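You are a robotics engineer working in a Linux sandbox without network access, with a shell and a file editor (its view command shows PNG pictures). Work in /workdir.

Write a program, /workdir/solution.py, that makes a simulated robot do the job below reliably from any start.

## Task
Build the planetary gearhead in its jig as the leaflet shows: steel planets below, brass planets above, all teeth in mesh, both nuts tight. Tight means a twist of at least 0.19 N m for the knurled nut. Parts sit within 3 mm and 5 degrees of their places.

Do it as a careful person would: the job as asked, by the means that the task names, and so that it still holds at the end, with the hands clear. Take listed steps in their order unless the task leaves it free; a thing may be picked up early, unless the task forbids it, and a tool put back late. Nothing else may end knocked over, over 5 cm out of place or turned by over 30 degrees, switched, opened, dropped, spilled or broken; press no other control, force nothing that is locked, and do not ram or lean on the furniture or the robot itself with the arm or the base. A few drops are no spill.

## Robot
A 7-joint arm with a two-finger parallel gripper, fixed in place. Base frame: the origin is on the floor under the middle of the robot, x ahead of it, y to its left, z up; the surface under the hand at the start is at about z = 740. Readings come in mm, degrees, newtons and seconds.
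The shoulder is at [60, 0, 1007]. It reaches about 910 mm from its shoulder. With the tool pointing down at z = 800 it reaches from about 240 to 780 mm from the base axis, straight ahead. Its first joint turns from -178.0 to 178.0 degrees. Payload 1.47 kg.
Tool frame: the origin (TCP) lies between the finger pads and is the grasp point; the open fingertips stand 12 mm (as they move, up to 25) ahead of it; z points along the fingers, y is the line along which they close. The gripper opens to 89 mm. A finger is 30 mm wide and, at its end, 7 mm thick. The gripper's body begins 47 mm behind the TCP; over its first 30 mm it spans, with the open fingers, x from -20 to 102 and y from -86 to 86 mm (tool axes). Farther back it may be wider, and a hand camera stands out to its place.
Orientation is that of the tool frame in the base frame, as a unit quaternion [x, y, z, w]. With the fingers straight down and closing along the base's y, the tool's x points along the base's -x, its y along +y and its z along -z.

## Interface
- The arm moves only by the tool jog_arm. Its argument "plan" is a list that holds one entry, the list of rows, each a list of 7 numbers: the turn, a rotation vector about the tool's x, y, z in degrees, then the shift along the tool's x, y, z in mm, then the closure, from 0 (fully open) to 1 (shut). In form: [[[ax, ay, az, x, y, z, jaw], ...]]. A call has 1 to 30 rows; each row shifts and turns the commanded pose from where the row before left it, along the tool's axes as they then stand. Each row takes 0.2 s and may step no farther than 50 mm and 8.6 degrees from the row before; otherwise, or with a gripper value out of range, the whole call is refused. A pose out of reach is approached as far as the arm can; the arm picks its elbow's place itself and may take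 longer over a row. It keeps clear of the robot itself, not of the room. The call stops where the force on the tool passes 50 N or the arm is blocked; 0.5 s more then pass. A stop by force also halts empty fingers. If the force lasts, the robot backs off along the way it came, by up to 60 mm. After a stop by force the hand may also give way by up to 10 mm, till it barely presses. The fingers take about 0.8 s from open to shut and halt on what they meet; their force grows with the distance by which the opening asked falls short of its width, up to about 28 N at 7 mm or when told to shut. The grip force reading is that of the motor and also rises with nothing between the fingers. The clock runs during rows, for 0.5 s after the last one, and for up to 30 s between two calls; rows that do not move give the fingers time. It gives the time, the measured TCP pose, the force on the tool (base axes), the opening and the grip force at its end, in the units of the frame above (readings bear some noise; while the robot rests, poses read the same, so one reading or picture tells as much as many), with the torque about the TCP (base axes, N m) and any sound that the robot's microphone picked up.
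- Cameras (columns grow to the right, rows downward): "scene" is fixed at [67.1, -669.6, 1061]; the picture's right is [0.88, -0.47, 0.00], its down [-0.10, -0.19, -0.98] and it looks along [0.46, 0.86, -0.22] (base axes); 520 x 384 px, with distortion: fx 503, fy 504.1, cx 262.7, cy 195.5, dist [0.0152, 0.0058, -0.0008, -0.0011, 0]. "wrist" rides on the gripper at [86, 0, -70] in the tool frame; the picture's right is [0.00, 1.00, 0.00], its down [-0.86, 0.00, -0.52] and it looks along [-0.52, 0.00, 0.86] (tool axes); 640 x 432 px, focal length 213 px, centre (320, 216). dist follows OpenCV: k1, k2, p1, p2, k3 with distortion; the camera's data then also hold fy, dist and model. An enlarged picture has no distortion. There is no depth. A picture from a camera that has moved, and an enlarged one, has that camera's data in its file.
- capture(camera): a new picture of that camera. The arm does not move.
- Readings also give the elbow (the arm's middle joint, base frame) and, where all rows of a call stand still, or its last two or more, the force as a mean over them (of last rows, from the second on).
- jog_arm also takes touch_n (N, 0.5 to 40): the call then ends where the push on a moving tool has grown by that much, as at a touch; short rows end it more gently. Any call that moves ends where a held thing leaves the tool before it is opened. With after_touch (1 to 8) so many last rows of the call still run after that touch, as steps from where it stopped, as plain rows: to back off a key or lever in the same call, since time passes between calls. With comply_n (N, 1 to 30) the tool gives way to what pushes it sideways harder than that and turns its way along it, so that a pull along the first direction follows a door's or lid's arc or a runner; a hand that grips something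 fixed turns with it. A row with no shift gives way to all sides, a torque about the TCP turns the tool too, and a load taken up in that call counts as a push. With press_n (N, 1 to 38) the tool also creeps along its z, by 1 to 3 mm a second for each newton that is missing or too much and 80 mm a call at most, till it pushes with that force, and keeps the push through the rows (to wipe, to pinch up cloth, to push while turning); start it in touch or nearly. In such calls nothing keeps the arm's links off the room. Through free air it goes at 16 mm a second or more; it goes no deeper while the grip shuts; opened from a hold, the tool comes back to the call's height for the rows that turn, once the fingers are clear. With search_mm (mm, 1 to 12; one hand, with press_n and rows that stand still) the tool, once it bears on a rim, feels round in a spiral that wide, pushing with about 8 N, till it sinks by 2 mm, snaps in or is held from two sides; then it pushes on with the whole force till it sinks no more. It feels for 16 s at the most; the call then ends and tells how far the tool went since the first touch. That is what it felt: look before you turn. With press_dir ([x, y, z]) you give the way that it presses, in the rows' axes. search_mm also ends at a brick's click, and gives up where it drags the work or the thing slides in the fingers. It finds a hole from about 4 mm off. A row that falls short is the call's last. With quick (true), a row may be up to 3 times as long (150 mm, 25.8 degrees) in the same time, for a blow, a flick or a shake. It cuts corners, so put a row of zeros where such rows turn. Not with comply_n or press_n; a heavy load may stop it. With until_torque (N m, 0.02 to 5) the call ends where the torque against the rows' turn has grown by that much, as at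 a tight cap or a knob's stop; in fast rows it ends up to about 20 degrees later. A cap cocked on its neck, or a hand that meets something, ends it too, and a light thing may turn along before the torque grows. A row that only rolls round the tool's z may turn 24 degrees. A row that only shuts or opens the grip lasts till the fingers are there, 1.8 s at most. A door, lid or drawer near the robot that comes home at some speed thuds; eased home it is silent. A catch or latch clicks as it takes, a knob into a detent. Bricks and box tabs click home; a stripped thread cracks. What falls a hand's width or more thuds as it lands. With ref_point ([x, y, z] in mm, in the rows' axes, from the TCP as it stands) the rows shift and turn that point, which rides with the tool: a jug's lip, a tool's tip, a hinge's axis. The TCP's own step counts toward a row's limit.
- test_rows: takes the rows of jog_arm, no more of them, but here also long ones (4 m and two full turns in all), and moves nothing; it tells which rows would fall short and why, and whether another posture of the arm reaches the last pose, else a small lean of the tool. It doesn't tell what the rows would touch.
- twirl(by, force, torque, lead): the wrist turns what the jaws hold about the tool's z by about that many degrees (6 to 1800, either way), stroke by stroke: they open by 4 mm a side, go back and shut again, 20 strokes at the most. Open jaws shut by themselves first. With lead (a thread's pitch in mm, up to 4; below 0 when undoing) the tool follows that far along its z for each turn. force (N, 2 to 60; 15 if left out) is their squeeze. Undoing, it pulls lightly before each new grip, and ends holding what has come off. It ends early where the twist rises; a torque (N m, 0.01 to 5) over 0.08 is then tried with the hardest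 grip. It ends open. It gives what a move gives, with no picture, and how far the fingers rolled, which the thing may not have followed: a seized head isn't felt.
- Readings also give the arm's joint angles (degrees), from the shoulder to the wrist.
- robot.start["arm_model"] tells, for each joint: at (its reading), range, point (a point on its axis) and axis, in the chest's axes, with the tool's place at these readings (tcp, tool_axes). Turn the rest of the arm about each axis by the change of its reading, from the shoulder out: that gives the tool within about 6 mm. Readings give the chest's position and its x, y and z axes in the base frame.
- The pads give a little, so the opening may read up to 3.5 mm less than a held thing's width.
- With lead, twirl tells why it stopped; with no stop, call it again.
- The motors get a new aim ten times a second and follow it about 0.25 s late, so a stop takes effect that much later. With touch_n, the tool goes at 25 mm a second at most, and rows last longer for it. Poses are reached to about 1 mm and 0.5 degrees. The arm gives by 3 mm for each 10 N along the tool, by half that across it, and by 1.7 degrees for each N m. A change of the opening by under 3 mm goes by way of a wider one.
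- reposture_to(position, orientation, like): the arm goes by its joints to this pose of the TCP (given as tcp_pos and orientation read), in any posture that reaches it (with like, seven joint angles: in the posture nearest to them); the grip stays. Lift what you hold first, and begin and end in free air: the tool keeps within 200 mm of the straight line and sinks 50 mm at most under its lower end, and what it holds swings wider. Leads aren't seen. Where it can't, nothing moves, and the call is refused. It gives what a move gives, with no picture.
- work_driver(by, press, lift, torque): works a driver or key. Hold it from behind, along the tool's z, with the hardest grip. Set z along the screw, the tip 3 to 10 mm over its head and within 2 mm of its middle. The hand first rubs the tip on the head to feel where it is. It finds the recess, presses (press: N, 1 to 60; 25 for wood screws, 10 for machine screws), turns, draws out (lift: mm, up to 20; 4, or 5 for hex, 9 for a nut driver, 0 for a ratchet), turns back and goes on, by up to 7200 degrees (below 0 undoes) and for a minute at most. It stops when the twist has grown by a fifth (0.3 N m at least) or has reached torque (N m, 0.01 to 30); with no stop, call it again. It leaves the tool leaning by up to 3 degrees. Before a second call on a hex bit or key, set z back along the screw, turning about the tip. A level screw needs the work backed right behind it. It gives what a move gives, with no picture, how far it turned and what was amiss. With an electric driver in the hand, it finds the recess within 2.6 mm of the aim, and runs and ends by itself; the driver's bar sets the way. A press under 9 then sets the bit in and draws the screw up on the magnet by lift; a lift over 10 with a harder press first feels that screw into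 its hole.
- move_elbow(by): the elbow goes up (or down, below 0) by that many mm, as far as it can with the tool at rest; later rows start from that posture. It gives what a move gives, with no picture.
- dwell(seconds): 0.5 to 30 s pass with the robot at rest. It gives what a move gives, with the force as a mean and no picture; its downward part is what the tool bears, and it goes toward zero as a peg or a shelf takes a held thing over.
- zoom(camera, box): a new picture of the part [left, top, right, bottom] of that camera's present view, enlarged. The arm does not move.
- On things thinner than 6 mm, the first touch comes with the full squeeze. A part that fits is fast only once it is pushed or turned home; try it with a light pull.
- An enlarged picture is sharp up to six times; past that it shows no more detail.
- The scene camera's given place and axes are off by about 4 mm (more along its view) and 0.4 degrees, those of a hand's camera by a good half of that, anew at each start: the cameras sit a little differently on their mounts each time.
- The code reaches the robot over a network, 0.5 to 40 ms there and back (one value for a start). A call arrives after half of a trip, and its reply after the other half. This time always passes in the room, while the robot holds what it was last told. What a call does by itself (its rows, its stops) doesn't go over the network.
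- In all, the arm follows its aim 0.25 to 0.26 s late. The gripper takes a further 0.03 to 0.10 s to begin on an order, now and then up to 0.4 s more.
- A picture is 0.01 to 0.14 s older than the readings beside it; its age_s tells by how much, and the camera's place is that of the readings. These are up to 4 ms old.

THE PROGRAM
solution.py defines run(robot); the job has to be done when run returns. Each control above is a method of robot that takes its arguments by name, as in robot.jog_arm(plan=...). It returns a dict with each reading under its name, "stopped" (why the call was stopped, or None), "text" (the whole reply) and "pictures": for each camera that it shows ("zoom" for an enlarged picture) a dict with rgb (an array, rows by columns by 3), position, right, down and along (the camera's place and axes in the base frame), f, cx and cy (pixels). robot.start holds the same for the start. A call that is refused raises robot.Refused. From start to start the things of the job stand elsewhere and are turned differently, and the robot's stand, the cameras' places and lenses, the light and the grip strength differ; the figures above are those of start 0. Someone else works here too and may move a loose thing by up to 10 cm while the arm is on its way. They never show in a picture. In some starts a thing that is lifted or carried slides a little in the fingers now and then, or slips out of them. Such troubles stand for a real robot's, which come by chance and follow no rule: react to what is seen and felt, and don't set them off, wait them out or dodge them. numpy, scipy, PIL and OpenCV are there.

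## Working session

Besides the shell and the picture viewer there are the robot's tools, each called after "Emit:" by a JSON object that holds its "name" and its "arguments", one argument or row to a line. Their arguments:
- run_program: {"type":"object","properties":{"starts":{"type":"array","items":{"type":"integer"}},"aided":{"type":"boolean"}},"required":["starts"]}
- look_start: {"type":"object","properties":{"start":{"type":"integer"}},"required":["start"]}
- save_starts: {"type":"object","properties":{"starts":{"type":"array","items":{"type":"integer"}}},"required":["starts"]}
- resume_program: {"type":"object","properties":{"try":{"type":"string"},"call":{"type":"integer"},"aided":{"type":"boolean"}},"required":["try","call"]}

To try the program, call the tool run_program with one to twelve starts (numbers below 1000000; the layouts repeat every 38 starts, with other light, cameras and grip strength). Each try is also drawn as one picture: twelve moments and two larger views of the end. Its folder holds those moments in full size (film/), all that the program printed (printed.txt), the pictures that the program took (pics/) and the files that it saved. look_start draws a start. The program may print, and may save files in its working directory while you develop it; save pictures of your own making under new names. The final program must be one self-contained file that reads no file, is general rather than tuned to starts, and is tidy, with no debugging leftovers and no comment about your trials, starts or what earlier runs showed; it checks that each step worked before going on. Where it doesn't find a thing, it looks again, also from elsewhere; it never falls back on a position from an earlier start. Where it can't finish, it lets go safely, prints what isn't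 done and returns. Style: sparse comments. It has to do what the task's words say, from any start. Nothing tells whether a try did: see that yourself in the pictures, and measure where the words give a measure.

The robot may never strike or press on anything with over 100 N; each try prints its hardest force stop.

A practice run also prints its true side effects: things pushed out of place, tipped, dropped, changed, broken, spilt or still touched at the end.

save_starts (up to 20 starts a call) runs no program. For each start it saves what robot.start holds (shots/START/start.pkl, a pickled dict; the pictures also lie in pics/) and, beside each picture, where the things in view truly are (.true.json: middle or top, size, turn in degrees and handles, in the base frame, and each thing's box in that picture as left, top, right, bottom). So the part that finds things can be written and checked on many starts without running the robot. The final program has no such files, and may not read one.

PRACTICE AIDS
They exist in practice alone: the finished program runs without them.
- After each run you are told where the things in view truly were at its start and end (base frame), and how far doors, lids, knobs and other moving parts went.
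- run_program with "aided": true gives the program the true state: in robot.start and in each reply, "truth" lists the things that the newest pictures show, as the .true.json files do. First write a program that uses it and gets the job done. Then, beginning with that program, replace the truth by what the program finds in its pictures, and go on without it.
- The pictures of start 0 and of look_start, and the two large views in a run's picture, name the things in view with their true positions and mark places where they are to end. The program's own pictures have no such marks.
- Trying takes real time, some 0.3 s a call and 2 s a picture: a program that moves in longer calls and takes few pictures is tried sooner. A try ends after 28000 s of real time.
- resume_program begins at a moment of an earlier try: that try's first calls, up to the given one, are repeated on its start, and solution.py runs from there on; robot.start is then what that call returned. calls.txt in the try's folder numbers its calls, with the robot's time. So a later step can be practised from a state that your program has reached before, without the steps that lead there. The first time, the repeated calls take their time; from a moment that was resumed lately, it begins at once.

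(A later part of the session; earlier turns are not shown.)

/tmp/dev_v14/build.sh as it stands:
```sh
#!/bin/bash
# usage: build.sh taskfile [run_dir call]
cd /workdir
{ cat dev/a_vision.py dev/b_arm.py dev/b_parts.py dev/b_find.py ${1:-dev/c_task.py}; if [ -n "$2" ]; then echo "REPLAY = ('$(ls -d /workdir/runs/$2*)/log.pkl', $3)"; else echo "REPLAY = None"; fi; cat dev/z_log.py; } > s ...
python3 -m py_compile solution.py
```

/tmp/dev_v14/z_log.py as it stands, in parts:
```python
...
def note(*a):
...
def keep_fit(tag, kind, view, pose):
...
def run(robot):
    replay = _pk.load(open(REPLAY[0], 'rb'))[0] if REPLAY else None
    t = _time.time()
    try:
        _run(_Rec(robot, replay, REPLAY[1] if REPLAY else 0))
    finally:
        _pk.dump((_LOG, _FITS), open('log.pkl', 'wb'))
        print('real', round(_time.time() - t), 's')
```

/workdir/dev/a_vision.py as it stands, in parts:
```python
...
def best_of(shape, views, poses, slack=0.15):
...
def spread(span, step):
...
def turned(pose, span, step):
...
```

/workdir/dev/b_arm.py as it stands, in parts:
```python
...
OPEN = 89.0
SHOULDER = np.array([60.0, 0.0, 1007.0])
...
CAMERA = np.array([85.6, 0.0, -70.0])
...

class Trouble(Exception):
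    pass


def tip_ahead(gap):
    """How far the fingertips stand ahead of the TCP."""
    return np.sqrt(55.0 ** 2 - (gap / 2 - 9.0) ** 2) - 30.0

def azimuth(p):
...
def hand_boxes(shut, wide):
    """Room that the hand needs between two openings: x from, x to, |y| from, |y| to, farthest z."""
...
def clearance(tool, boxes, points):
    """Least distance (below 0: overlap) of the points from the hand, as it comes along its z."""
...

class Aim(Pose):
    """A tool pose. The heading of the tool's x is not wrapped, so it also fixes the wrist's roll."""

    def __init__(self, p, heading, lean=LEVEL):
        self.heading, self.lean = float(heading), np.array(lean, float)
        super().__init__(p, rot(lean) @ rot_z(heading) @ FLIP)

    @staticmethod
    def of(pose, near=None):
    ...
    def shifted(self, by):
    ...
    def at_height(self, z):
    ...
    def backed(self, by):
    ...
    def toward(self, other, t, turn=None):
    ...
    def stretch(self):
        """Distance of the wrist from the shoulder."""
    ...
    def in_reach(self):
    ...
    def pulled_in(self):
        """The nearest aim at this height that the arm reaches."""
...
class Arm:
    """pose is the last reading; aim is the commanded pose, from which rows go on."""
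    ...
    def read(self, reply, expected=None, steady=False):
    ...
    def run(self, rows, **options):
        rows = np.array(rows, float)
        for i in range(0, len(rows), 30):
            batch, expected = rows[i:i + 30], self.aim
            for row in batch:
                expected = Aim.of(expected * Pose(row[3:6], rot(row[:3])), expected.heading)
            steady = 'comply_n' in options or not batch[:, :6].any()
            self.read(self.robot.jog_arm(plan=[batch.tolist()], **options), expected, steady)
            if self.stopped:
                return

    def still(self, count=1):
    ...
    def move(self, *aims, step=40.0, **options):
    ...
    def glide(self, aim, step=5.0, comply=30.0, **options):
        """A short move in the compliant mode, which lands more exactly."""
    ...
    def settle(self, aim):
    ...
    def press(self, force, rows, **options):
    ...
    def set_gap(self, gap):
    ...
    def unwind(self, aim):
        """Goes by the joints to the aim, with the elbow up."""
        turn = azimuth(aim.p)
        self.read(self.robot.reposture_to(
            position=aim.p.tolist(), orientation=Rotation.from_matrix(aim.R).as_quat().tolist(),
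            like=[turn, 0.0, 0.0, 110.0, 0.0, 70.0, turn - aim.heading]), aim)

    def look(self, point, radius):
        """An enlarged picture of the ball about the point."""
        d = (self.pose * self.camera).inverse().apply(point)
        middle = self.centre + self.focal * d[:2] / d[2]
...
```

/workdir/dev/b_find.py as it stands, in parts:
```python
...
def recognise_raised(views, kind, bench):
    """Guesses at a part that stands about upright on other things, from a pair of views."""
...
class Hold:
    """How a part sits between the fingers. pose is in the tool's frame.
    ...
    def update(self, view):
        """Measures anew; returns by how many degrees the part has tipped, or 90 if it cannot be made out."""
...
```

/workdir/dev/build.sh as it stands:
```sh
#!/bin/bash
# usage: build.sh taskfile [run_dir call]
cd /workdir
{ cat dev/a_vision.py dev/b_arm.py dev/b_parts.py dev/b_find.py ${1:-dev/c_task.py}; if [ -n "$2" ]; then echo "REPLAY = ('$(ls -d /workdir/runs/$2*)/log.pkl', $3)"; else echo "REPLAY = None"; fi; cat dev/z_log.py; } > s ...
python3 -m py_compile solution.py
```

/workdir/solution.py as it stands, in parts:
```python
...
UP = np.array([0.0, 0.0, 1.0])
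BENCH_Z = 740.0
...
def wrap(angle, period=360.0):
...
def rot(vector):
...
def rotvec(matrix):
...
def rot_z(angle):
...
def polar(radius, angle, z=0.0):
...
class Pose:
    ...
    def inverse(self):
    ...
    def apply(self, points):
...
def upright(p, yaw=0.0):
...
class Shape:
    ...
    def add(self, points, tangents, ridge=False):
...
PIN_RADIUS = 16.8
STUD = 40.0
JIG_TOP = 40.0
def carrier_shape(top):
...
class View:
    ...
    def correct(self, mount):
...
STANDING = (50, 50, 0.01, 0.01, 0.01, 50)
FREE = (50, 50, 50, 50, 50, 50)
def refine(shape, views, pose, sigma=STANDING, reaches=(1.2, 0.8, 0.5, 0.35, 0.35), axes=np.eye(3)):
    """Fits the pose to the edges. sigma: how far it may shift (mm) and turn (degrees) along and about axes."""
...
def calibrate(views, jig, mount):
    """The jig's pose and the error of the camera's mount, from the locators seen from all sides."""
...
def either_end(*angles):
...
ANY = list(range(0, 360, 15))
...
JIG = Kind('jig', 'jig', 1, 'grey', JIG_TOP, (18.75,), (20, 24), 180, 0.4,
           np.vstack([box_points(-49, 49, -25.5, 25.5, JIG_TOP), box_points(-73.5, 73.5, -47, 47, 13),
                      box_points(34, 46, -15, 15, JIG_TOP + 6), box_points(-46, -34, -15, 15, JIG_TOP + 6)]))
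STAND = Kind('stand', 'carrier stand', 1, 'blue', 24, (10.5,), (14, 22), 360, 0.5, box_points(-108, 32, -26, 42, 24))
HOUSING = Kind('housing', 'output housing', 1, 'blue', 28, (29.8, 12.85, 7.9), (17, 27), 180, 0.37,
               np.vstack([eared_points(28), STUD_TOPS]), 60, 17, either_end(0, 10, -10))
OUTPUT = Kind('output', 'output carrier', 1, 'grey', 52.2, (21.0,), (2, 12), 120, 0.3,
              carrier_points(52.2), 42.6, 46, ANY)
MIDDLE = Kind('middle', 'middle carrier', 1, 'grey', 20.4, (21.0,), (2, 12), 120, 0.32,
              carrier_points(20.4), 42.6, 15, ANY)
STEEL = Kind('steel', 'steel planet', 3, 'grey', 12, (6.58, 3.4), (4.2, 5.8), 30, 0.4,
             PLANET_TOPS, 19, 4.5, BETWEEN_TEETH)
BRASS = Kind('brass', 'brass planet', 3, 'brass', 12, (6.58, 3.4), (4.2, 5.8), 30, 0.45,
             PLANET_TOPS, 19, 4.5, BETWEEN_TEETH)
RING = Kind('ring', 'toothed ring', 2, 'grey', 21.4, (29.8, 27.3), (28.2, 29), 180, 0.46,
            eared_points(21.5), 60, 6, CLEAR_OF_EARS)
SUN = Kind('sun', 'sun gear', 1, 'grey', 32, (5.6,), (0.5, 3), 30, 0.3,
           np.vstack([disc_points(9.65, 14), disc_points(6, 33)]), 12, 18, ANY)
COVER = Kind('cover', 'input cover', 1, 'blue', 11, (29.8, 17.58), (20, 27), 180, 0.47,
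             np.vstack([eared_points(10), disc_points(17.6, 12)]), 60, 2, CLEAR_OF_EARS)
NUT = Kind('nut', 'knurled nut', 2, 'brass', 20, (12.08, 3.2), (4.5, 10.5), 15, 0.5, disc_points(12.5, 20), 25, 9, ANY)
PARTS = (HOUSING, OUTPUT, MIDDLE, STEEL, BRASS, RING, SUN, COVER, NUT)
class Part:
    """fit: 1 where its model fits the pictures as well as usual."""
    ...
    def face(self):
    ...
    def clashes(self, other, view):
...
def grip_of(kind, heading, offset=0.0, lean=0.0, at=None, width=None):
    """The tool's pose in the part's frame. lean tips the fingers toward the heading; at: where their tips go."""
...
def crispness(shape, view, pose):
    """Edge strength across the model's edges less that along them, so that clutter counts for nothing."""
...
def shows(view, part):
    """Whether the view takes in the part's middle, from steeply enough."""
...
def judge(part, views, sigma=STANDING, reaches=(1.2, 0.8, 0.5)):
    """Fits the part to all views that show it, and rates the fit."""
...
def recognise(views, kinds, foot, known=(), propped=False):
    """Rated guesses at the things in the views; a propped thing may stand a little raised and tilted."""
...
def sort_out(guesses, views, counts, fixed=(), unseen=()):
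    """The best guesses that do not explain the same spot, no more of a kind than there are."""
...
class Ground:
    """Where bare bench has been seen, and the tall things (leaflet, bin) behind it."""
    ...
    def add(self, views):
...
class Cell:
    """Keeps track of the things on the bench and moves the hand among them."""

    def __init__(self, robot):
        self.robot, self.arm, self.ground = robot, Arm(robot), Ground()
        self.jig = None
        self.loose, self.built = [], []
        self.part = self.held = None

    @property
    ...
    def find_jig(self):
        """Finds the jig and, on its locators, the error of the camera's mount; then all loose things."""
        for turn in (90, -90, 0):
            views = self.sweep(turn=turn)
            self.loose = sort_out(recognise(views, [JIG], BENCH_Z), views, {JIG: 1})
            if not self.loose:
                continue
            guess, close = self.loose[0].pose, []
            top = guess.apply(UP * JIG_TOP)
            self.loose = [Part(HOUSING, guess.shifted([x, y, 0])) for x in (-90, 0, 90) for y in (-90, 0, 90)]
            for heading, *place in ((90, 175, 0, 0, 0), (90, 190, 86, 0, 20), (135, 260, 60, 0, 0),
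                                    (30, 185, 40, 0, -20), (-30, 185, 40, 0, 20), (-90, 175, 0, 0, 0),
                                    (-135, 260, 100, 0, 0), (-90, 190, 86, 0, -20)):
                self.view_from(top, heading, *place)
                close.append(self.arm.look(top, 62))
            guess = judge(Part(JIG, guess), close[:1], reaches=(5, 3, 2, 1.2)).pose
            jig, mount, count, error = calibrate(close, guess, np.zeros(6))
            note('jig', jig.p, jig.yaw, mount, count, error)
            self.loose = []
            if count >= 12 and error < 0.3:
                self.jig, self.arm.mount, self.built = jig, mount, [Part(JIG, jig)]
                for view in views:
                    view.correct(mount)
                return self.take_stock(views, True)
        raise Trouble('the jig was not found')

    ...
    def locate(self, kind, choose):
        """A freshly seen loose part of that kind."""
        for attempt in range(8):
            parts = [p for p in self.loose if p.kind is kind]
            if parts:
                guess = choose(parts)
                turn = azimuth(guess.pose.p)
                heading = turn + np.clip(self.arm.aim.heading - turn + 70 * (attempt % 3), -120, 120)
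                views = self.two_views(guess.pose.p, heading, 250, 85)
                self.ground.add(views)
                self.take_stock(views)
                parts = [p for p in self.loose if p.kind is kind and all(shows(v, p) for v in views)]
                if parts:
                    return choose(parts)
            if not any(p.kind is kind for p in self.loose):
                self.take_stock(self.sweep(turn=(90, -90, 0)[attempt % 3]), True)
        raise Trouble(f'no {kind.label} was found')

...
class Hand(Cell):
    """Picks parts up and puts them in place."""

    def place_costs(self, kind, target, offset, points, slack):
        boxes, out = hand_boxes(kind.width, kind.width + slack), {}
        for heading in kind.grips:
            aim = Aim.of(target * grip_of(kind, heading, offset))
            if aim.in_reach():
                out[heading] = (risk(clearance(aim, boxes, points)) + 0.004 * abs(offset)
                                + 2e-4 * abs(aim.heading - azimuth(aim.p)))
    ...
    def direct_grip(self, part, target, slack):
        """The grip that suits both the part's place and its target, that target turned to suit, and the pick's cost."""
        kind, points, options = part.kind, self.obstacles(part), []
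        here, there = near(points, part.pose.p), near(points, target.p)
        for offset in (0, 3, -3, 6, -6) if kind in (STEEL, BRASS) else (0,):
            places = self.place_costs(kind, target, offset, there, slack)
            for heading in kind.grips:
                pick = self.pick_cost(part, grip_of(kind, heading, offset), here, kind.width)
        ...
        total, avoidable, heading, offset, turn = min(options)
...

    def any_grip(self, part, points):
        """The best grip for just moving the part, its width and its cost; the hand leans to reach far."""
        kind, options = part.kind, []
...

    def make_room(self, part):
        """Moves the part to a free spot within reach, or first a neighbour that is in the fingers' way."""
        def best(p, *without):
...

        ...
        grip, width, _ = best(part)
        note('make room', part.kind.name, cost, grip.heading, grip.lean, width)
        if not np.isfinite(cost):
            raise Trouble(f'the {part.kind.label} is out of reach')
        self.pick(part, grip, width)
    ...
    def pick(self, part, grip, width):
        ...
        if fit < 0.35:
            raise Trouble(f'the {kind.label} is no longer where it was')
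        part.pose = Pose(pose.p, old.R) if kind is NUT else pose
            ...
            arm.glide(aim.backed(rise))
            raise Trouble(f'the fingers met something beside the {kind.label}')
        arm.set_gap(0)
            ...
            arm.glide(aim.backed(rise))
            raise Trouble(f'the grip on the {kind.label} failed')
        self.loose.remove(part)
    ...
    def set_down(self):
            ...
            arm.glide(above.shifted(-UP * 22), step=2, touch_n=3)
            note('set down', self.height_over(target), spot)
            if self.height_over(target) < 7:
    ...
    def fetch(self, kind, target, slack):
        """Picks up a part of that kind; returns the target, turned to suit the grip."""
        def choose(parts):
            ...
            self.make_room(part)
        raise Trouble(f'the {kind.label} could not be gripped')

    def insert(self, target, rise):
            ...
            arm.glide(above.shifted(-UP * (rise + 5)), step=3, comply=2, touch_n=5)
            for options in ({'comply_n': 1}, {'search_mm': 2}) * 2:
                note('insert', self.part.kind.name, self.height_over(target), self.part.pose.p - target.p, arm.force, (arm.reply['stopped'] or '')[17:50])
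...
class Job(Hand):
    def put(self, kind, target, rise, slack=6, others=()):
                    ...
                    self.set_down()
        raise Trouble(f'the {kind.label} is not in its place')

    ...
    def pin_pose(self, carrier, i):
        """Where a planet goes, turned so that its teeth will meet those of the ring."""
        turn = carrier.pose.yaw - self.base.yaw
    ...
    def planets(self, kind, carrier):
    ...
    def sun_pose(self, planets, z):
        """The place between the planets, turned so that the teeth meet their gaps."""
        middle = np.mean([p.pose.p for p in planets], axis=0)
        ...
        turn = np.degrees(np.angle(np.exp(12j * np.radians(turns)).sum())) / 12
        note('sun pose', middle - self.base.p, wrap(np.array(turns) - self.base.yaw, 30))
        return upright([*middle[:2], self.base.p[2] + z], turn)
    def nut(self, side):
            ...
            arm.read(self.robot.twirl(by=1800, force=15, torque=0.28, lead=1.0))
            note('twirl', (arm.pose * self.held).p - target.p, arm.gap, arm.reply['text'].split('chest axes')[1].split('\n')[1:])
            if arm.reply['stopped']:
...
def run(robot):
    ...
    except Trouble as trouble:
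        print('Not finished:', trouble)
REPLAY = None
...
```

```bash
cd /workdir; cat > dev/c_task.py <<'E'
# ---------------------------------------------------------------- the work cell

THINGS = PARTS + (STAND,)
FOOT = SHOULDER * [1, 1, 0] + UP * BENCH_Z


def risk(room):
    return float(np.exp(-room / 2.0))


def near(points, centre, radius=150.0):
    return points[np.linalg.norm((points - centre)[:, :2], axis=1) < radius]


def apart(a, b):
    return float(np.linalg.norm((a - b)[:2]))


class Cell:
    """Keeps track of the things on the bench and moves the hand among them."""

    def __init__(self, robot):
        self.robot, self.arm, self.ground = robot, Arm(robot), Ground()
        self.jig = None
        self.loose, self.built, self.memory = [], [], []
        self.part = self.hold = self.lost = None
        self.turns = itertools.cycle((90, -90, 0))

    @property
    def bench(self):
        return self.jig.p[2] if self.jig else BENCH_Z

    @property
    def stud_top(self):
        return self.bench + 26 + HOUSING.height

    def obstacles(self, *without):
        return np.vstack([self.ground.tall] + [p.tops for p in self.loose + self.built if p not in without])

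    def safe_height(self, aims, floor=0.0):
        arm, opening = self.arm, OPEN * (1 - self.arm.jaw)
        boxes = hand_boxes(0, max(opening, arm.gap))
        boxes[0, 4] = tip_ahead(min(opening, arm.gap) if self.part is None else arm.gap)
        if self.part:
            body = self.hold.pose.apply(np.vstack([self.part.kind.tops, self.part.kind.tops * [1, 1, 0]]))
            boxes = np.vstack([boxes, [body[:, 0].min() - 3, body[:, 0].max() + 3, -1,
                                       np.abs(body[:, 1]).max() + 3, body[:, 2].max() + 1]])
        points, z = self.obstacles(), self.bench + floor + boxes[:, 4].max() + 16
        for aim in aims:
            local = near(points, aim.p, 200)
            while clearance(aim.at_height(z), boxes, local) < 12 and z < BENCH_Z + 320:
                z += 5
        return z

    def check_grip(self):
        arm, part = self.arm, self.part
        if part:
            part.pose = arm.pose * self.hold.pose
        if part and arm.gap < self.hold.width - 2.5:
            arm.run(arm.still(4))
            if arm.gap > 2.5:
                raise Trouble(f'the {part.kind.label} has shifted in the fingers')
            self.lost, self.part = part, None
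            raise Trouble(f'the {part.kind.label} slipped out of the fingers')

    def travel(self, aim):
        """Goes up, across over all that is or may have been put in the way, and down to the aim."""
        arm = self.arm
        way = apart(aim.p, arm.aim.p)
        floor = max([p.kind.height for p in self.loose] + [0]) if way > 60 else 0
        count = int(way / 15 + abs(aim.heading - arm.aim.heading) / 10) + 2
        z = self.safe_height([arm.aim.toward(aim, t) for t in np.linspace(0, 1, count)], floor)
        arm.move(*[a.at_height(max(z, a.p[2])).pulled_in() for a in (arm.aim, aim)], aim)
        self.check_grip()
        if np.linalg.norm(arm.pose.p - aim.p) > 12:
            raise Trouble(f'the arm fell short of its aim ({arm.stopped})')

    def rise(self):
        """Goes up and draws in, clear of everything."""
        arm, turn = self.arm, azimuth(self.arm.aim.p)
        z = max(self.safe_height([arm.aim]), arm.aim.p[2], self.stud_top + 40)
        heading = turn + np.clip(arm.aim.heading - turn, -120, 120)
        arm.move(arm.aim.at_height(z).pulled_in(), Aim(FOOT + polar(450, turn, 290), heading))

    def view_from(self, point, heading, height, back=0.0, side=0.0, roll=0.0):
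        if abs(self.arm.joints[2]) > 32 and not self.part:
            self.rise()
            self.arm.unwind(self.arm.aim)
            note('unwound', self.arm.joints)
        aim = Aim([0, 0, 0], heading, polar(roll, heading))
        eye = point + rot(aim.lean) @ rot_z(heading) @ [back, side, height]
        aim = aim.shifted(eye - aim.R @ CAMERA).pulled_in()
        while self.safe_height([aim]) > BENCH_Z + 200 and aim.stretch() > 500:
            aim = aim.shifted(polar(-15, azimuth(aim.p)))
        self.travel(aim.at_height(max(aim.p[2], self.safe_height([aim]))).pulled_in())

    def two_views(self, point, height, radius, turn=0.0):
        heading = azimuth(point) + wrap(np.clip(self.arm.aim.heading - azimuth(point), -120, 120) + turn, 241)
        first, views = np.sign((self.arm.pose.p - point) @ polar(1, heading + 90)) or 1, []
        for side in (first, -first):
            self.view_from(point, heading, height, 0.5 * radius, 0.22 * height * side)
            views.append(self.arm.look(point, radius))
        return views

    def sweep(self):
        """Pictures of the whole bench, each time with the hand turned another way."""
        views, turn = [], next(self.turns)
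        for bearing in np.linspace(45, -45, 7) * (1 if self.arm.pose.p[1] > 0 else -1):
            aim = Aim([0, 0, 0], bearing + turn)
            aim = aim.shifted(FOOT + polar(540, bearing, 330) + polar(50, bearing + turn) - aim.R @ CAMERA)
            if not views:
                if self.jig:
                    self.rise()
                self.arm.unwind(aim)
            if np.linalg.norm(self.arm.pose.p - aim.p) > 10:
                self.travel(aim)
            views += [self.arm.look(FOOT + polar(r, bearing), 145) for r in (395, 690)]
        self.ground.add(views)
        return views

    def find_jig(self):
        """Finds the jig and, on its locators, the error of the camera's mount; then all loose things."""
        for _ in range(3):
            views = self.sweep()
            found = sort_out(recognise(views, [JIG], BENCH_Z), views, {JIG: 1}, lambda p: p.fit)
            if not found:
                continue
            guess, close = found[0].pose, []
            top = guess.apply(UP * JIG_TOP)
            self.loose = [Part(HOUSING, guess.shifted([x, y, 0])) for x in (-90, 0, 90) for y in (-90, 0, 90)]
            for heading, *place in ((90, 175, 0, 0, 0), (90, 190, 86, 0, 20), (135, 260, 60, 0, 0),
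                                    (30, 185, 40, 0, -20), (-30, 185, 40, 0, 20), (-90, 175, 0, 0, 0),
                                    (-135, 260, 100, 0, 0), (-90, 190, 86, 0, -20)):
                self.view_from(top, heading, *place)
                close.append(self.arm.look(top, 62))
            guess = judge(Part(JIG, guess), close[:1], reaches=(5, 3, 2, 1.2)).pose
            jig, mount, count, error = calibrate(close, guess, np.zeros(6))
            note('jig', jig.p, jig.yaw, mount, count, error)
            self.loose = []
            if count >= 12 and error < 0.3:
                self.jig, self.arm.mount, self.built = jig, mount, [Part(JIG, jig)]
                for view in views:
                    view.correct(mount)
                return self.take_stock(views)
            self.rise()
        raise Trouble('the jig was not found')

    def missing(self, kind):
        return kind.count - sum(p.kind is kind for p in self.loose + self.built + [self.part] if p)

    def rank(self, part):
        """The fit, raised or lowered by what close looks at that spot have shown."""
        credit = sum(c for kind, face, c in self.memory if kind is part.kind and np.linalg.norm(face - part.face) < 8)
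        return min(part.fit, 1.0) + 0.1 * part.fit + float(np.clip(credit, -0.6, 0.4))

    def take_stock(self, views, wanted=None):
        """Brings the list of loose things up to date with a sweep, or with a close pair of views."""
        close = len(views) == 2
        counts = {k: k.count - sum(p.kind is k for p in self.built + [self.part] if p) for k in THINGS}
        kinds = [k for k in THINGS if counts[k] > 0]
        unseen = [p for p in self.loose if (close or p.astray) and not (close and all(shows(v, p) for v in views))]
        expected = [p for p in self.loose if p not in unseen]

        def choose(guesses):
            free = [p for p in guesses if not any(
                apart(p.face, q.face) < 150 and q.clashes(p, min(views, key=lambda v: apart(v.camera.p, p.face)))
                for q in self.built)]
            self.loose = sort_out(free + unseen, views, counts, lambda p: self.rank(p) - 0.3 * (p in unseen))
            return guesses

        guesses = choose(recognise(views, kinds, self.bench, [judge(p, views) for p in expected]))
        doubtful = [k for k in kinds if sum(p.kind is k and (p.fit > 0.65 or p in unseen) for p in self.loose) < counts[k]]
        if doubtful:
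            guesses = choose(recognise(views, doubtful, self.bench + 8, guesses, True))
        if wanted and close and self.missing(wanted):
            choose(guesses + recognise_raised(views, wanted, self.bench))
        if close:
            seen = [p for p in self.loose if p not in unseen]
            self.memory += [(p.kind, p.face, 0.3) for p in seen if p.fit > 0.8]
            self.memory += [(p.kind, p.face, -0.4) for p in expected
                            if not any(q.kind is p.kind and apart(p.face, q.face) < 8 for q in seen)]
        note('stock', len(self.loose), [k.name for k in doubtful], ' '.join('%s %.2f%s' % (p.kind.name[:3], p.fit, '*' * p.astray) for p in self.loose if p not in unseen))
        for p in self.loose:
            if p not in unseen and close:
                keep_fit('stock', p.kind.name, views[-1], p.pose)

    def search(self, kind):
        """Looks for a missing part where it was lost, then on the jig, then all over the bench."""
        spots = [self.lost.pose.p] if self.lost else []
        self.lost = None
        for spot in spots + [self.jig.p]:
            height = 70 if apart(spot, self.jig.p) < 60 else 0
            self.take_stock(self.two_views(np.r_[spot[:2], self.bench + height], 240, 100), kind)
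            if not self.missing(kind):
                return
        self.take_stock(self.sweep(), kind)

    def locate(self, kind):
        """A freshly seen loose part of that kind; one that has gone astray comes first."""
        def choose(parts):
            return max(parts, key=lambda p: 999 * p.astray + 200 * min(p.fit, 0.8) - apart(p.pose.p, self.jig.p))

        for attempt in range(6):
            if self.lost or not any(p.kind is kind for p in self.loose):
                self.search(kind)
            parts = [p for p in self.loose if p.kind is kind]
            if parts:
                views = self.two_views(choose(parts).pose.p, 250, 85, 70 * (attempt > 0))
                self.ground.add(views)
                self.take_stock(views, kind)
                parts = [p for p in self.loose if p.kind is kind and all(shows(v, p) for v in views)]
                if parts:
                    return choose(parts)
        raise Lost(f'no {kind.label} was found')

    def free_spot(self, part):
        spots = np.array([FOOT + polar(r, a) for r in range(360, 640, 20) for a in range(-42, 43, 3)])
        spots = spots[spots[:, 0] > 400]
        points = self.obstacles()[:, :2]
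        room = np.array([np.linalg.norm(points - s[:2], axis=1).min() for s in spots]) - part.kind.radius
        best = spots[np.argmax(np.minimum(room, 55) - 0.04 * np.linalg.norm(spots - part.pose.p, axis=1))]
        return np.r_[best[:2], self.bench]


# ---------------------------------------------------------------- handling

class Hand(Cell):
    """Picks parts up and puts them in place."""

    def place_costs(self, kind, target, offset, points, slack):
        boxes, out = hand_boxes(kind.width, kind.width + slack), {}
        for heading in kind.grips:
            aim = Aim.of(target * grip_of(kind, heading, offset))
            if aim.in_reach():
                out[heading] = (risk(clearance(aim, boxes, points)) + 0.004 * abs(offset)
                                + 2e-4 * abs(aim.heading - azimuth(aim.p)))
        return out

    def pick_cost(self, part, grip, points, width):
        aim, boxes = Aim.of(part.pose * grip), hand_boxes(width, width + 8)
        if not (aim.in_reach() and aim.backed(25).in_reach()) or lowest(aim, boxes) < self.bench + 0.3:
            return np.inf
        return risk(clearance(aim, boxes, points) - 2) + 2e-4 * abs(aim.heading - azimuth(aim.p))

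    def direct_grip(self, part, target, slack):
        """The grip that suits both the part's place and its target, that target turned to suit, and the pick's cost."""
        kind, points, options = part.kind, self.obstacles(part), []
        here, there = near(points, part.pose.p), near(points, target.p)
        for offset in (0, 3, -3, 6, -6) if kind in (STEEL, BRASS) else (0,):
            places = self.place_costs(kind, target, offset, there, slack)
            for heading in kind.grips:
                pick = self.pick_cost(part, grip_of(kind, heading, offset), here, kind.width)
                pick += 0.004 * abs(wrap(heading, 180)) * (kind.period == 180)
                options += [(pick + cost, cost - min(places.values()) + pick, heading, offset, h - heading)
                            for h, cost in places.items() if (h - heading) % kind.period == 0]
        total, avoidable, heading, offset, turn = min(options)
        note('plan', kind.name, total, avoidable, heading, offset, turn)
        return grip_of(kind, heading, offset), target * upright([0, 0, 0], turn), avoidable

    def any_grip(self, part, points):
        """The best grip for just moving the part, its width and its cost; the hand leans to reach far."""
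        kind, options = part.kind, []
        holds = [(None, kind.width, kind.grips)]
        if kind is HOUSING:
            holds += [(np.array([s * STUD, 0, 52.0]), 5, ANY) for s in (1, -1)]
        if kind in (RING, COVER):
            holds = [(None, kind.width, kind.grips + either_end(45, -45))]
        for (at, width, headings), lean in itertools.product(holds, range(0, 36, 4)):
            for heading in headings if at is not None or kind is not HOUSING or not lean else ():
                if lean and abs(wrap(part.pose.yaw + heading - azimuth(part.pose.p))) > 65:
                    continue
                grip = grip_of(kind, heading, 0, lean, at, width)
                own = points if at is None else np.vstack([points, part.pose.apply(-at * [1, 1, 0] + UP * 95)])
                cost = self.pick_cost(part, grip, own, width) + 0.01 * lean
                options.append((cost, len(options), grip, width))
        cost, _, grip, width = min(options)
        return grip, width, cost

    def make_room(self, part):
        """Moves the part to a free spot within reach, or first a neighbour that is in the fingers' way."""
        def best(p, *without):
            return self.any_grip(p, near(self.obstacles(p, *without), p.pose.p, 220))

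        options = [(best(part)[2], part)]
        if options[0][0] > 1.0:
            others = [p for p in self.loose if p is not part and p.kind is not STAND
                      and apart(p.pose.p, part.pose.p) < p.kind.radius + part.kind.radius + 45]
            options += [(best(p)[2] + best(part, p)[2] + 0.3, p) for p in others]
        cost, part = min(options, key=lambda option: option[0])
        grip, width, _ = best(part)
        note('make room', part.kind.name, cost, grip.heading, grip.lean, width)
        if not np.isfinite(cost):
            raise Trouble(f'the {part.kind.label} is out of reach')
        self.pick(part, grip, width)
        self.set_down()

    def look_at(self, part):
        kind = part.kind
        if kind is SUN:
            return self.arm.look(part.pose.apply(UP * 21), 17)
        return self.arm.look(part.face, kind.radius + 5)

    def pick(self, part, grip, width):
        arm, kind = self.arm, part.kind
        rise = 52.0 if width < 10 else kind.height - kind.tip + 10
        arm.jaw = 1 - (width + 8) / OPEN
        self.travel(Aim.of(part.pose * grip).backed(rise))
        view, old = self.look_at(part), part.pose
        pose, _ = refine(kind.shape, [view], best_of(kind.shape, [view], shifted([old], 2, 0.5), 0.2))
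        fit = crispness(kind.shape, view, pose) / kind.usual
        keep_fit('before', kind.name, view, pose)
        note('before', kind.name, pose.p, pose.p - old.p, wrap(pose.yaw - old.yaw), 'fit', fit)
        if fit < 0.4:
            raise Trouble(f'the {kind.label} is no longer where it was')
        part.pose = Pose(pose.p, old.R) if kind is NUT else pose
        aim = Aim.of(part.pose * grip)
        arm.settle(aim.backed(min(rise, 25)))
        arm.glide(aim, touch_n=5)
        if np.linalg.norm(arm.pose.p - aim.p) > 3.5:
            arm.glide(aim.backed(rise))
            raise Trouble(f'the fingers met something beside the {kind.label}')
        arm.set_gap(0)
        note('gripped', arm.pose.p - aim.p, arm.gap, arm.force)
        if abs(arm.gap - width) > 3:
            arm.set_gap(max(width, arm.gap) + 8)
            arm.glide(aim.backed(rise))
            raise Trouble(f'the grip on the {kind.label} failed')
        view = self.look_at(part)
        self.loose.remove(part)
        self.part, self.hold = part, Hold(part, view, arm.gap)
        keep_fit('hand', kind.name, view, view.tool * self.hold.pose)
        note('hold', kind.name, self.hold.pose.p - (view.tool.inverse() * part.pose).p, self.hold.crisp / kind.usual)
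        self.lift()

    def lift(self):
        """Draws the held part up gently: off the bench, or out of the stack and off the studs."""
        arm = self.arm
        self.check_grip()
        foot = self.part.pose.p
        by = self.stud_top + 3 - foot[2] if self.built[1:] and apart(foot, self.jig.p) < 60 else 15
        if by > 1:
            arm.glide(arm.aim.shifted(UP * by), step=8, comply=30 if by == 15 else 3)
            self.check_grip()

    def in_hand(self):
        """Measures whether the part has slid or tipped in the fingers."""
        self.check_grip()
        view, old = self.look_at(self.part), self.hold.pose
        tipped = self.hold.update(view)
        keep_fit('hand', self.part.kind.name, view, view.tool * self.hold.pose)
        note('hand', self.part.kind.name, self.hold.pose.p - old.p, rotvec(self.hold.pose.R @ old.R.T), 'crisp', crispness(self.hold.shape, view, view.tool * self.hold.pose) / self.hold.crisp, 'gap', self.arm.gap)
        if tipped > 6:
            raise Trouble(f'the {self.part.kind.label} has tipped in the fingers')

    def tool_for(self, pose):
        return Aim.of(pose * self.hold.pose.inverse())

    def height_over(self, target):
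        self.check_grip()
        return self.part.pose.p[2] - target.p[2]

    def release(self, slack):
        arm, part = self.arm, self.part
        self.check_grip() if arm.gap < 2.5 else None
        if arm.force[2] > 2.5:
            arm.glide(arm.aim.shifted(UP * 0.25 * arm.force[2]))
        arm.set_gap(arm.gap + slack)
        self.part = None
        arm.glide(arm.aim.backed(20), step=7)
        return part

    def set_down(self):
        """Puts the held part on a free spot of the bench, feeling for it."""
        arm, part = self.arm, self.part
        self.hold.width = arm.gap
        self.lift()
        for _ in range(3):
            spot = self.free_spot(part)
            turn = np.clip(arm.aim.heading - azimuth(arm.aim.p), -120, 120) + azimuth(spot) - arm.aim.heading
            target = upright(spot, part.pose.yaw + turn)
            aim = self.tool_for(target)
            self.travel(aim.shifted(UP * 40))
            arm.glide(aim.shifted(-UP * 10), step=4, touch_n=3)
            note('set down', self.height_over(target), spot)
            if self.height_over(target) < 9:
                break
            self.take_stock(self.two_views(spot, 250, 85))
        self.loose.append(Part(self.release(8).kind, target))

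    def fetch(self, kind, target, slack):
        """Picks up a part of that kind; returns the target, turned to suit the grip."""
        for moves_left in (2, 1, 0):
            part = self.locate(kind)
            grip, turned_target, cost = self.direct_grip(part, target, slack)
            if cost < 1.0 or (np.isfinite(cost) and not moves_left):
                self.pick(part, grip, kind.width)
                return turned_target
            self.make_room(part)
        raise Trouble(f'the {kind.label} could not be gripped')

    def feel_in(self, target):
        """From a stop short of the seat: gives way to the chamfers under a light push, then feels round."""
        arm = self.arm
        for options in ({'comply_n': 1}, {'search_mm': 2}):
            height = self.height_over(target)
            if 'search_mm' in options and apart(self.part.pose.p, target.p) > 0.8:
                above = self.tool_for(target.shifted(UP * (height + 3)))
                arm.glide(arm.aim.shifted(UP * 3))
                arm.settle(above)
                arm.glide(above.shifted(-UP * (height + 8)), step=2, comply=2, touch_n=4)
            for _ in range(4):
                if self.height_over(target) < 1.8:
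                    return self.in_hand()
                height = self.height_over(target)
                arm.press(6, 2 if 'search_mm' in options else 10, **options)
                note('press', options, self.height_over(target), self.part.pose.p - target.p, arm.force, arm.stopped[17:50])
                if self.height_over(target) > height - 2 and arm.force[2] > 3:
                    break
                options = {'comply_n': 1}

    def insert(self, target, rise):
        """Lowers the held part into its place; rise: the height over it at which the part is still free."""
        arm, kind = self.arm, self.part.kind
        for twist in (0, 0, 12) if kind in (MIDDLE, SUN) else (0, 0):
            place = target * upright([0, 0, 0], twist)
            clear = max(rise, self.stud_top + 3 - kind.face - place.p[2]) if self.built[1:] else rise
            self.travel(self.tool_for(place.shifted(UP * clear)))
            self.in_hand()
            above = self.tool_for(place.shifted(UP * rise))
            arm.settle(above)
            note('above', arm.pose.p - above.p, above.lean)
            arm.glide(above.shifted(-UP * (rise + 5)), step=3, comply=2, touch_n=5)
            note('insert', kind.name, self.height_over(place), self.part.pose.p - place.p, arm.force, arm.stopped[17:50])
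            if self.height_over(place) > 1.8:
                self.feel_in(place)
            if self.height_over(place) < 3.0 and apart(self.part.pose.p, place.p) < 5:
                return
            self.lift()
        raise Trouble(f'the {kind.label} would not go in')


# ---------------------------------------------------------------- the job

class Job(Hand):
    def __init__(self, robot):
        super().__init__(robot)
        self.base = self.carrier = None
        self.planets = {}

    def level(self, z, turn=0.0):
        return self.base * upright(UP * z, turn)

    def pin_pose(self, i):
        """Where a planet goes, turned so that its teeth will meet those of the ring."""
        carrier, turn = self.carrier, self.carrier.pose.yaw - self.base.yaw
        return upright(carrier.pose.apply(polar(PIN_RADIUS, 120 * i, carrier.kind.face)), self.base.yaw - 2 * turn)

    def sun_pose(self, z):
        """The place between the planets, turned so that the teeth meet their gaps."""
        poses = [p.pose for p in self.planets.values()]
        middle = np.mean([p.p for p in poses], axis=0)
        turns = [2 * np.degrees(np.arctan2(*(p.p - middle)[1::-1])) - p.yaw + 15 for p in poses]
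        turn = np.degrees(np.angle(np.exp(12j * np.radians(turns)).sum())) / 12
        note('sun pose', middle - self.base.p, wrap(np.array(turns) - self.base.yaw, 30))
        return upright([*middle[:2], self.base.p[2] + z], turn)

    def middle_pose(self):
        pose = self.sun_pose(8.6)
        return upright(pose.p, self.base.yaw + 21 + wrap(pose.yaw - 15 - self.base.yaw - 21, 30))

    def measure_stage(self, views):
        """The top carrier and its planets, which turn and shift a little whenever they are touched."""
        carrier = self.carrier
        shape = carrier_shape(carrier.kind.face, list(self.planets))
        seed = upright([*self.base.p[:2], carrier.pose.p[2]], carrier.pose.yaw)
        pose = best_of(shape, views, shifted(turned(seed, 9, 1.5), 2, 0.4), 0.16)
        pose, fit = refine(shape, views, pose, (50, 50, 0.3, 1, 1, 50), (0.5, 0.35, 0.35))
        if fit > 0.25:
            carrier.pose = Pose([*pose.p[:2], carrier.pose.p[2]], pose.R)
        keep_fit('stage', carrier.kind.name, views[-1], carrier.pose)
        for i, planet in self.planets.items():
            pose = best_of(planet.kind.shape, views, turned(self.pin_pose(i), 15, 2))
            planet.pose = refine(planet.kind.shape, views, pose, STANDING, (0.5, 0.35))[0]
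            keep_fit('stage', planet.kind.name, views[-1], planet.pose)
        note('stage', carrier.face - self.base.p, 'yaw', carrier.pose.yaw - self.base.yaw, 'tilt', carrier.pose.tilt, 'fit', fit)

    def view_stack(self, z, turn=0.0):
        return self.two_views(np.r_[self.jig.p[:2], z], 175, 50, turn)

    def inspect(self, kind, target):
        """The part as seen in its place, or None."""
        for turn in (0, 90):
            views = self.view_stack(target.p[2] + kind.face, turn)
            if self.carrier and kind not in (MIDDLE, COVER, NUT):
                self.measure_stage(views)
            pose = target
            for span, step, heights in ((2.4, 0.4, [0]), (1.2, 0.4, spread(7, 1) + 4)):
                spins = turned(pose, min(kind.period / 2, 15 if kind.period < 180 else 2), 2)
                poses = [p.shifted(UP * z) for p in shifted([pose], span, step) for z in heights]
                pose = best_of(kind.shape, views, poses, 0.2)
                pose = best_of(kind.shape, views, [Pose(pose.p, p.R) for p in spins])
            sigma = (50, 50, 50, 1, 1, 50) if kind.period < 120 else FREE
            part = judge(Part(kind, pose), views, sigma, (0.8, 0.5, 0.35, 0.35))
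            off = part.pose.p - target.p
            keep_fit('placed', kind.name, views[-1], part.pose)
            note('inspect', kind.name, off, 'yaw', wrap(part.pose.yaw - target.yaw), 'tilt', part.pose.tilt, 'fit', part.fit)
            if part.fit > 0.55 and abs(off[2]) < 2 and apart(off, 0) < 4 and part.pose.tilt < 4.5:
                return part
        return None

    def recover(self):
        """Frees the hand after a mishap."""
        for _ in range(3):
            try:
                return self.set_down() if self.part else None
            except Trouble as trouble:
                note('TROUBLE', trouble)
        self.lost = self.release(8) if self.part else self.lost

    def put(self, kind, place, rise, slack=6):
        """Fetches a part and puts it where place() says."""
        for attempt in range(6):
            try:
                if attempt and self.carrier and kind not in (COVER, NUT) and not self.lost:
                    self.measure_stage(self.view_stack(self.carrier.face[2] + 12, 90))
                target = self.fetch(kind, place(), slack)
                self.insert(target, rise)
                self.lost = self.release(slack)
                self.built.append(self.lost)
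                try:
                    part = self.inspect(kind, target)
                finally:
                    self.built.pop()
                if part:
                    self.lost = None
                    self.built.append(part)
                    return part
                note('TROUBLE not seen in place')
            except Trouble as trouble:
                note('TROUBLE', trouble)
                self.robot.capture(camera='scene')
                self.recover()
        raise Lost(f'the {kind.label} is not in its place')

    def stage(self, carrier, kind):
        """Puts three planets on the carrier, in the order that leaves the fingers most room."""
        def cost(order):
            total, points = 0.0, near(self.obstacles(), carrier.face, 130)
            for i in order:
                target = self.pin_pose(i)
                total += min(min(self.place_costs(kind, target, d, points, 4).values()) for d in (0, 3, -3, 6, -6))
                points = np.vstack([points, target.apply(kind.tops)])
            return total

        self.carrier, self.planets = carrier, {}
        for i in min(itertools.permutations(range(3)), key=cost):
            self.planets[i] = self.put(kind, lambda: self.pin_pose(i), 16, 4)

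    def nut(self, side):
        arm = self.arm
        target = self.fetch(NUT, self.base * upright([side * STUD, 0, 58.6]), 8)
        self.insert(target, 14)
        for _ in range(8):
            arm.read(self.robot.twirl(by=1800, force=15, torque=0.28, lead=1.0))
            note('twirl', (arm.pose * self.hold.pose).p - target.p, arm.gap, arm.reply['text'].split('chest axes')[1].split('\n')[1:])
            if arm.stopped:
                break
        arm.jaw = 1 - arm.gap / OPEN
        self.release(0)
        self.built.append(self.inspect(NUT, self.base * upright([side * STUD, 0, 53.3])))

    def build(self):
        self.find_jig()
        housing = self.put(HOUSING, lambda: self.jig.shifted(UP * 26), 22)
        self.base = upright(housing.pose.apply(UP * 28), housing.pose.yaw)
        self.stage(self.put(OUTPUT, lambda: self.level(-44.0, 24), 49), STEEL)
        self.put(RING, lambda: self.level(0), 72)
        self.stage(self.put(MIDDLE, self.middle_pose, 17), BRASS)
        self.put(RING, lambda: self.level(21.5), 51)
        self.put(SUN, lambda: self.sun_pose(29), 17)
        self.put(COVER, lambda: self.level(43), 29)
        for side in (1, -1)[:NUTS]:
            self.nut(side)


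NUTS = 0


def run(robot):
    try:
        Job(robot).build()
    except (Trouble, Lost) as trouble:
        print('Not finished:', trouble)
E
python3 - <<'E'
s=open('/workdir/dev/b_arm.py').read()
s=s.replace('''class Trouble(Exception):
    pass
''','''class Trouble(Exception):
    """A step went wrong and may be tried again."""


class Lost(Exception):
    """The job cannot go on."""
''')
s=s.replace('''class Aim(Pose):''','''def lowest(tool, boxes):
    """Height of the hand's lowest corner."""
    x, y, z = tool.R[2]
    return float((tool.p[2] + np.minimum(x * boxes[:, 0], x * boxes[:, 1]) - abs(y) * boxes[:, 3] + z * boxes[:, 4]).min())


class Aim(Pose):''')
s=s.replace('''        self.read(self.robot.reposture_to(
            position=aim.p.tolist(), orientation=Rotation.from_matrix(aim.R).as_quat().tolist(),
            like=[turn, 0.0, 0.0, 110.0, 0.0, 70.0, turn - aim.heading]), aim)
''','''        try:
            self.read(self.robot.reposture_to(
                position=aim.p.tolist(), orientation=Rotation.from_matrix(aim.R).as_quat().tolist(),
                like=[turn, 0.0, 0.0, 110.0, 0.0, 70.0, turn - aim.heading]), aim)
        except self.robot.Refused:
            self.move(aim)
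''')
open('/workdir/dev/b_arm.py','w').write(s)
s=open('/workdir/dev/z_log.py').read()
s=s.replace("print('real', round(_time.time() - t), 's')","print('real', round(_time.time() - t), 's, cpu', round(_time.process_time()))")
open('/workdir/dev/z_log.py','w').write(s)
E
dev/build.sh; python3 -m pyflakes solution.py
```

```text
python3.13: No module named pyflakes
```

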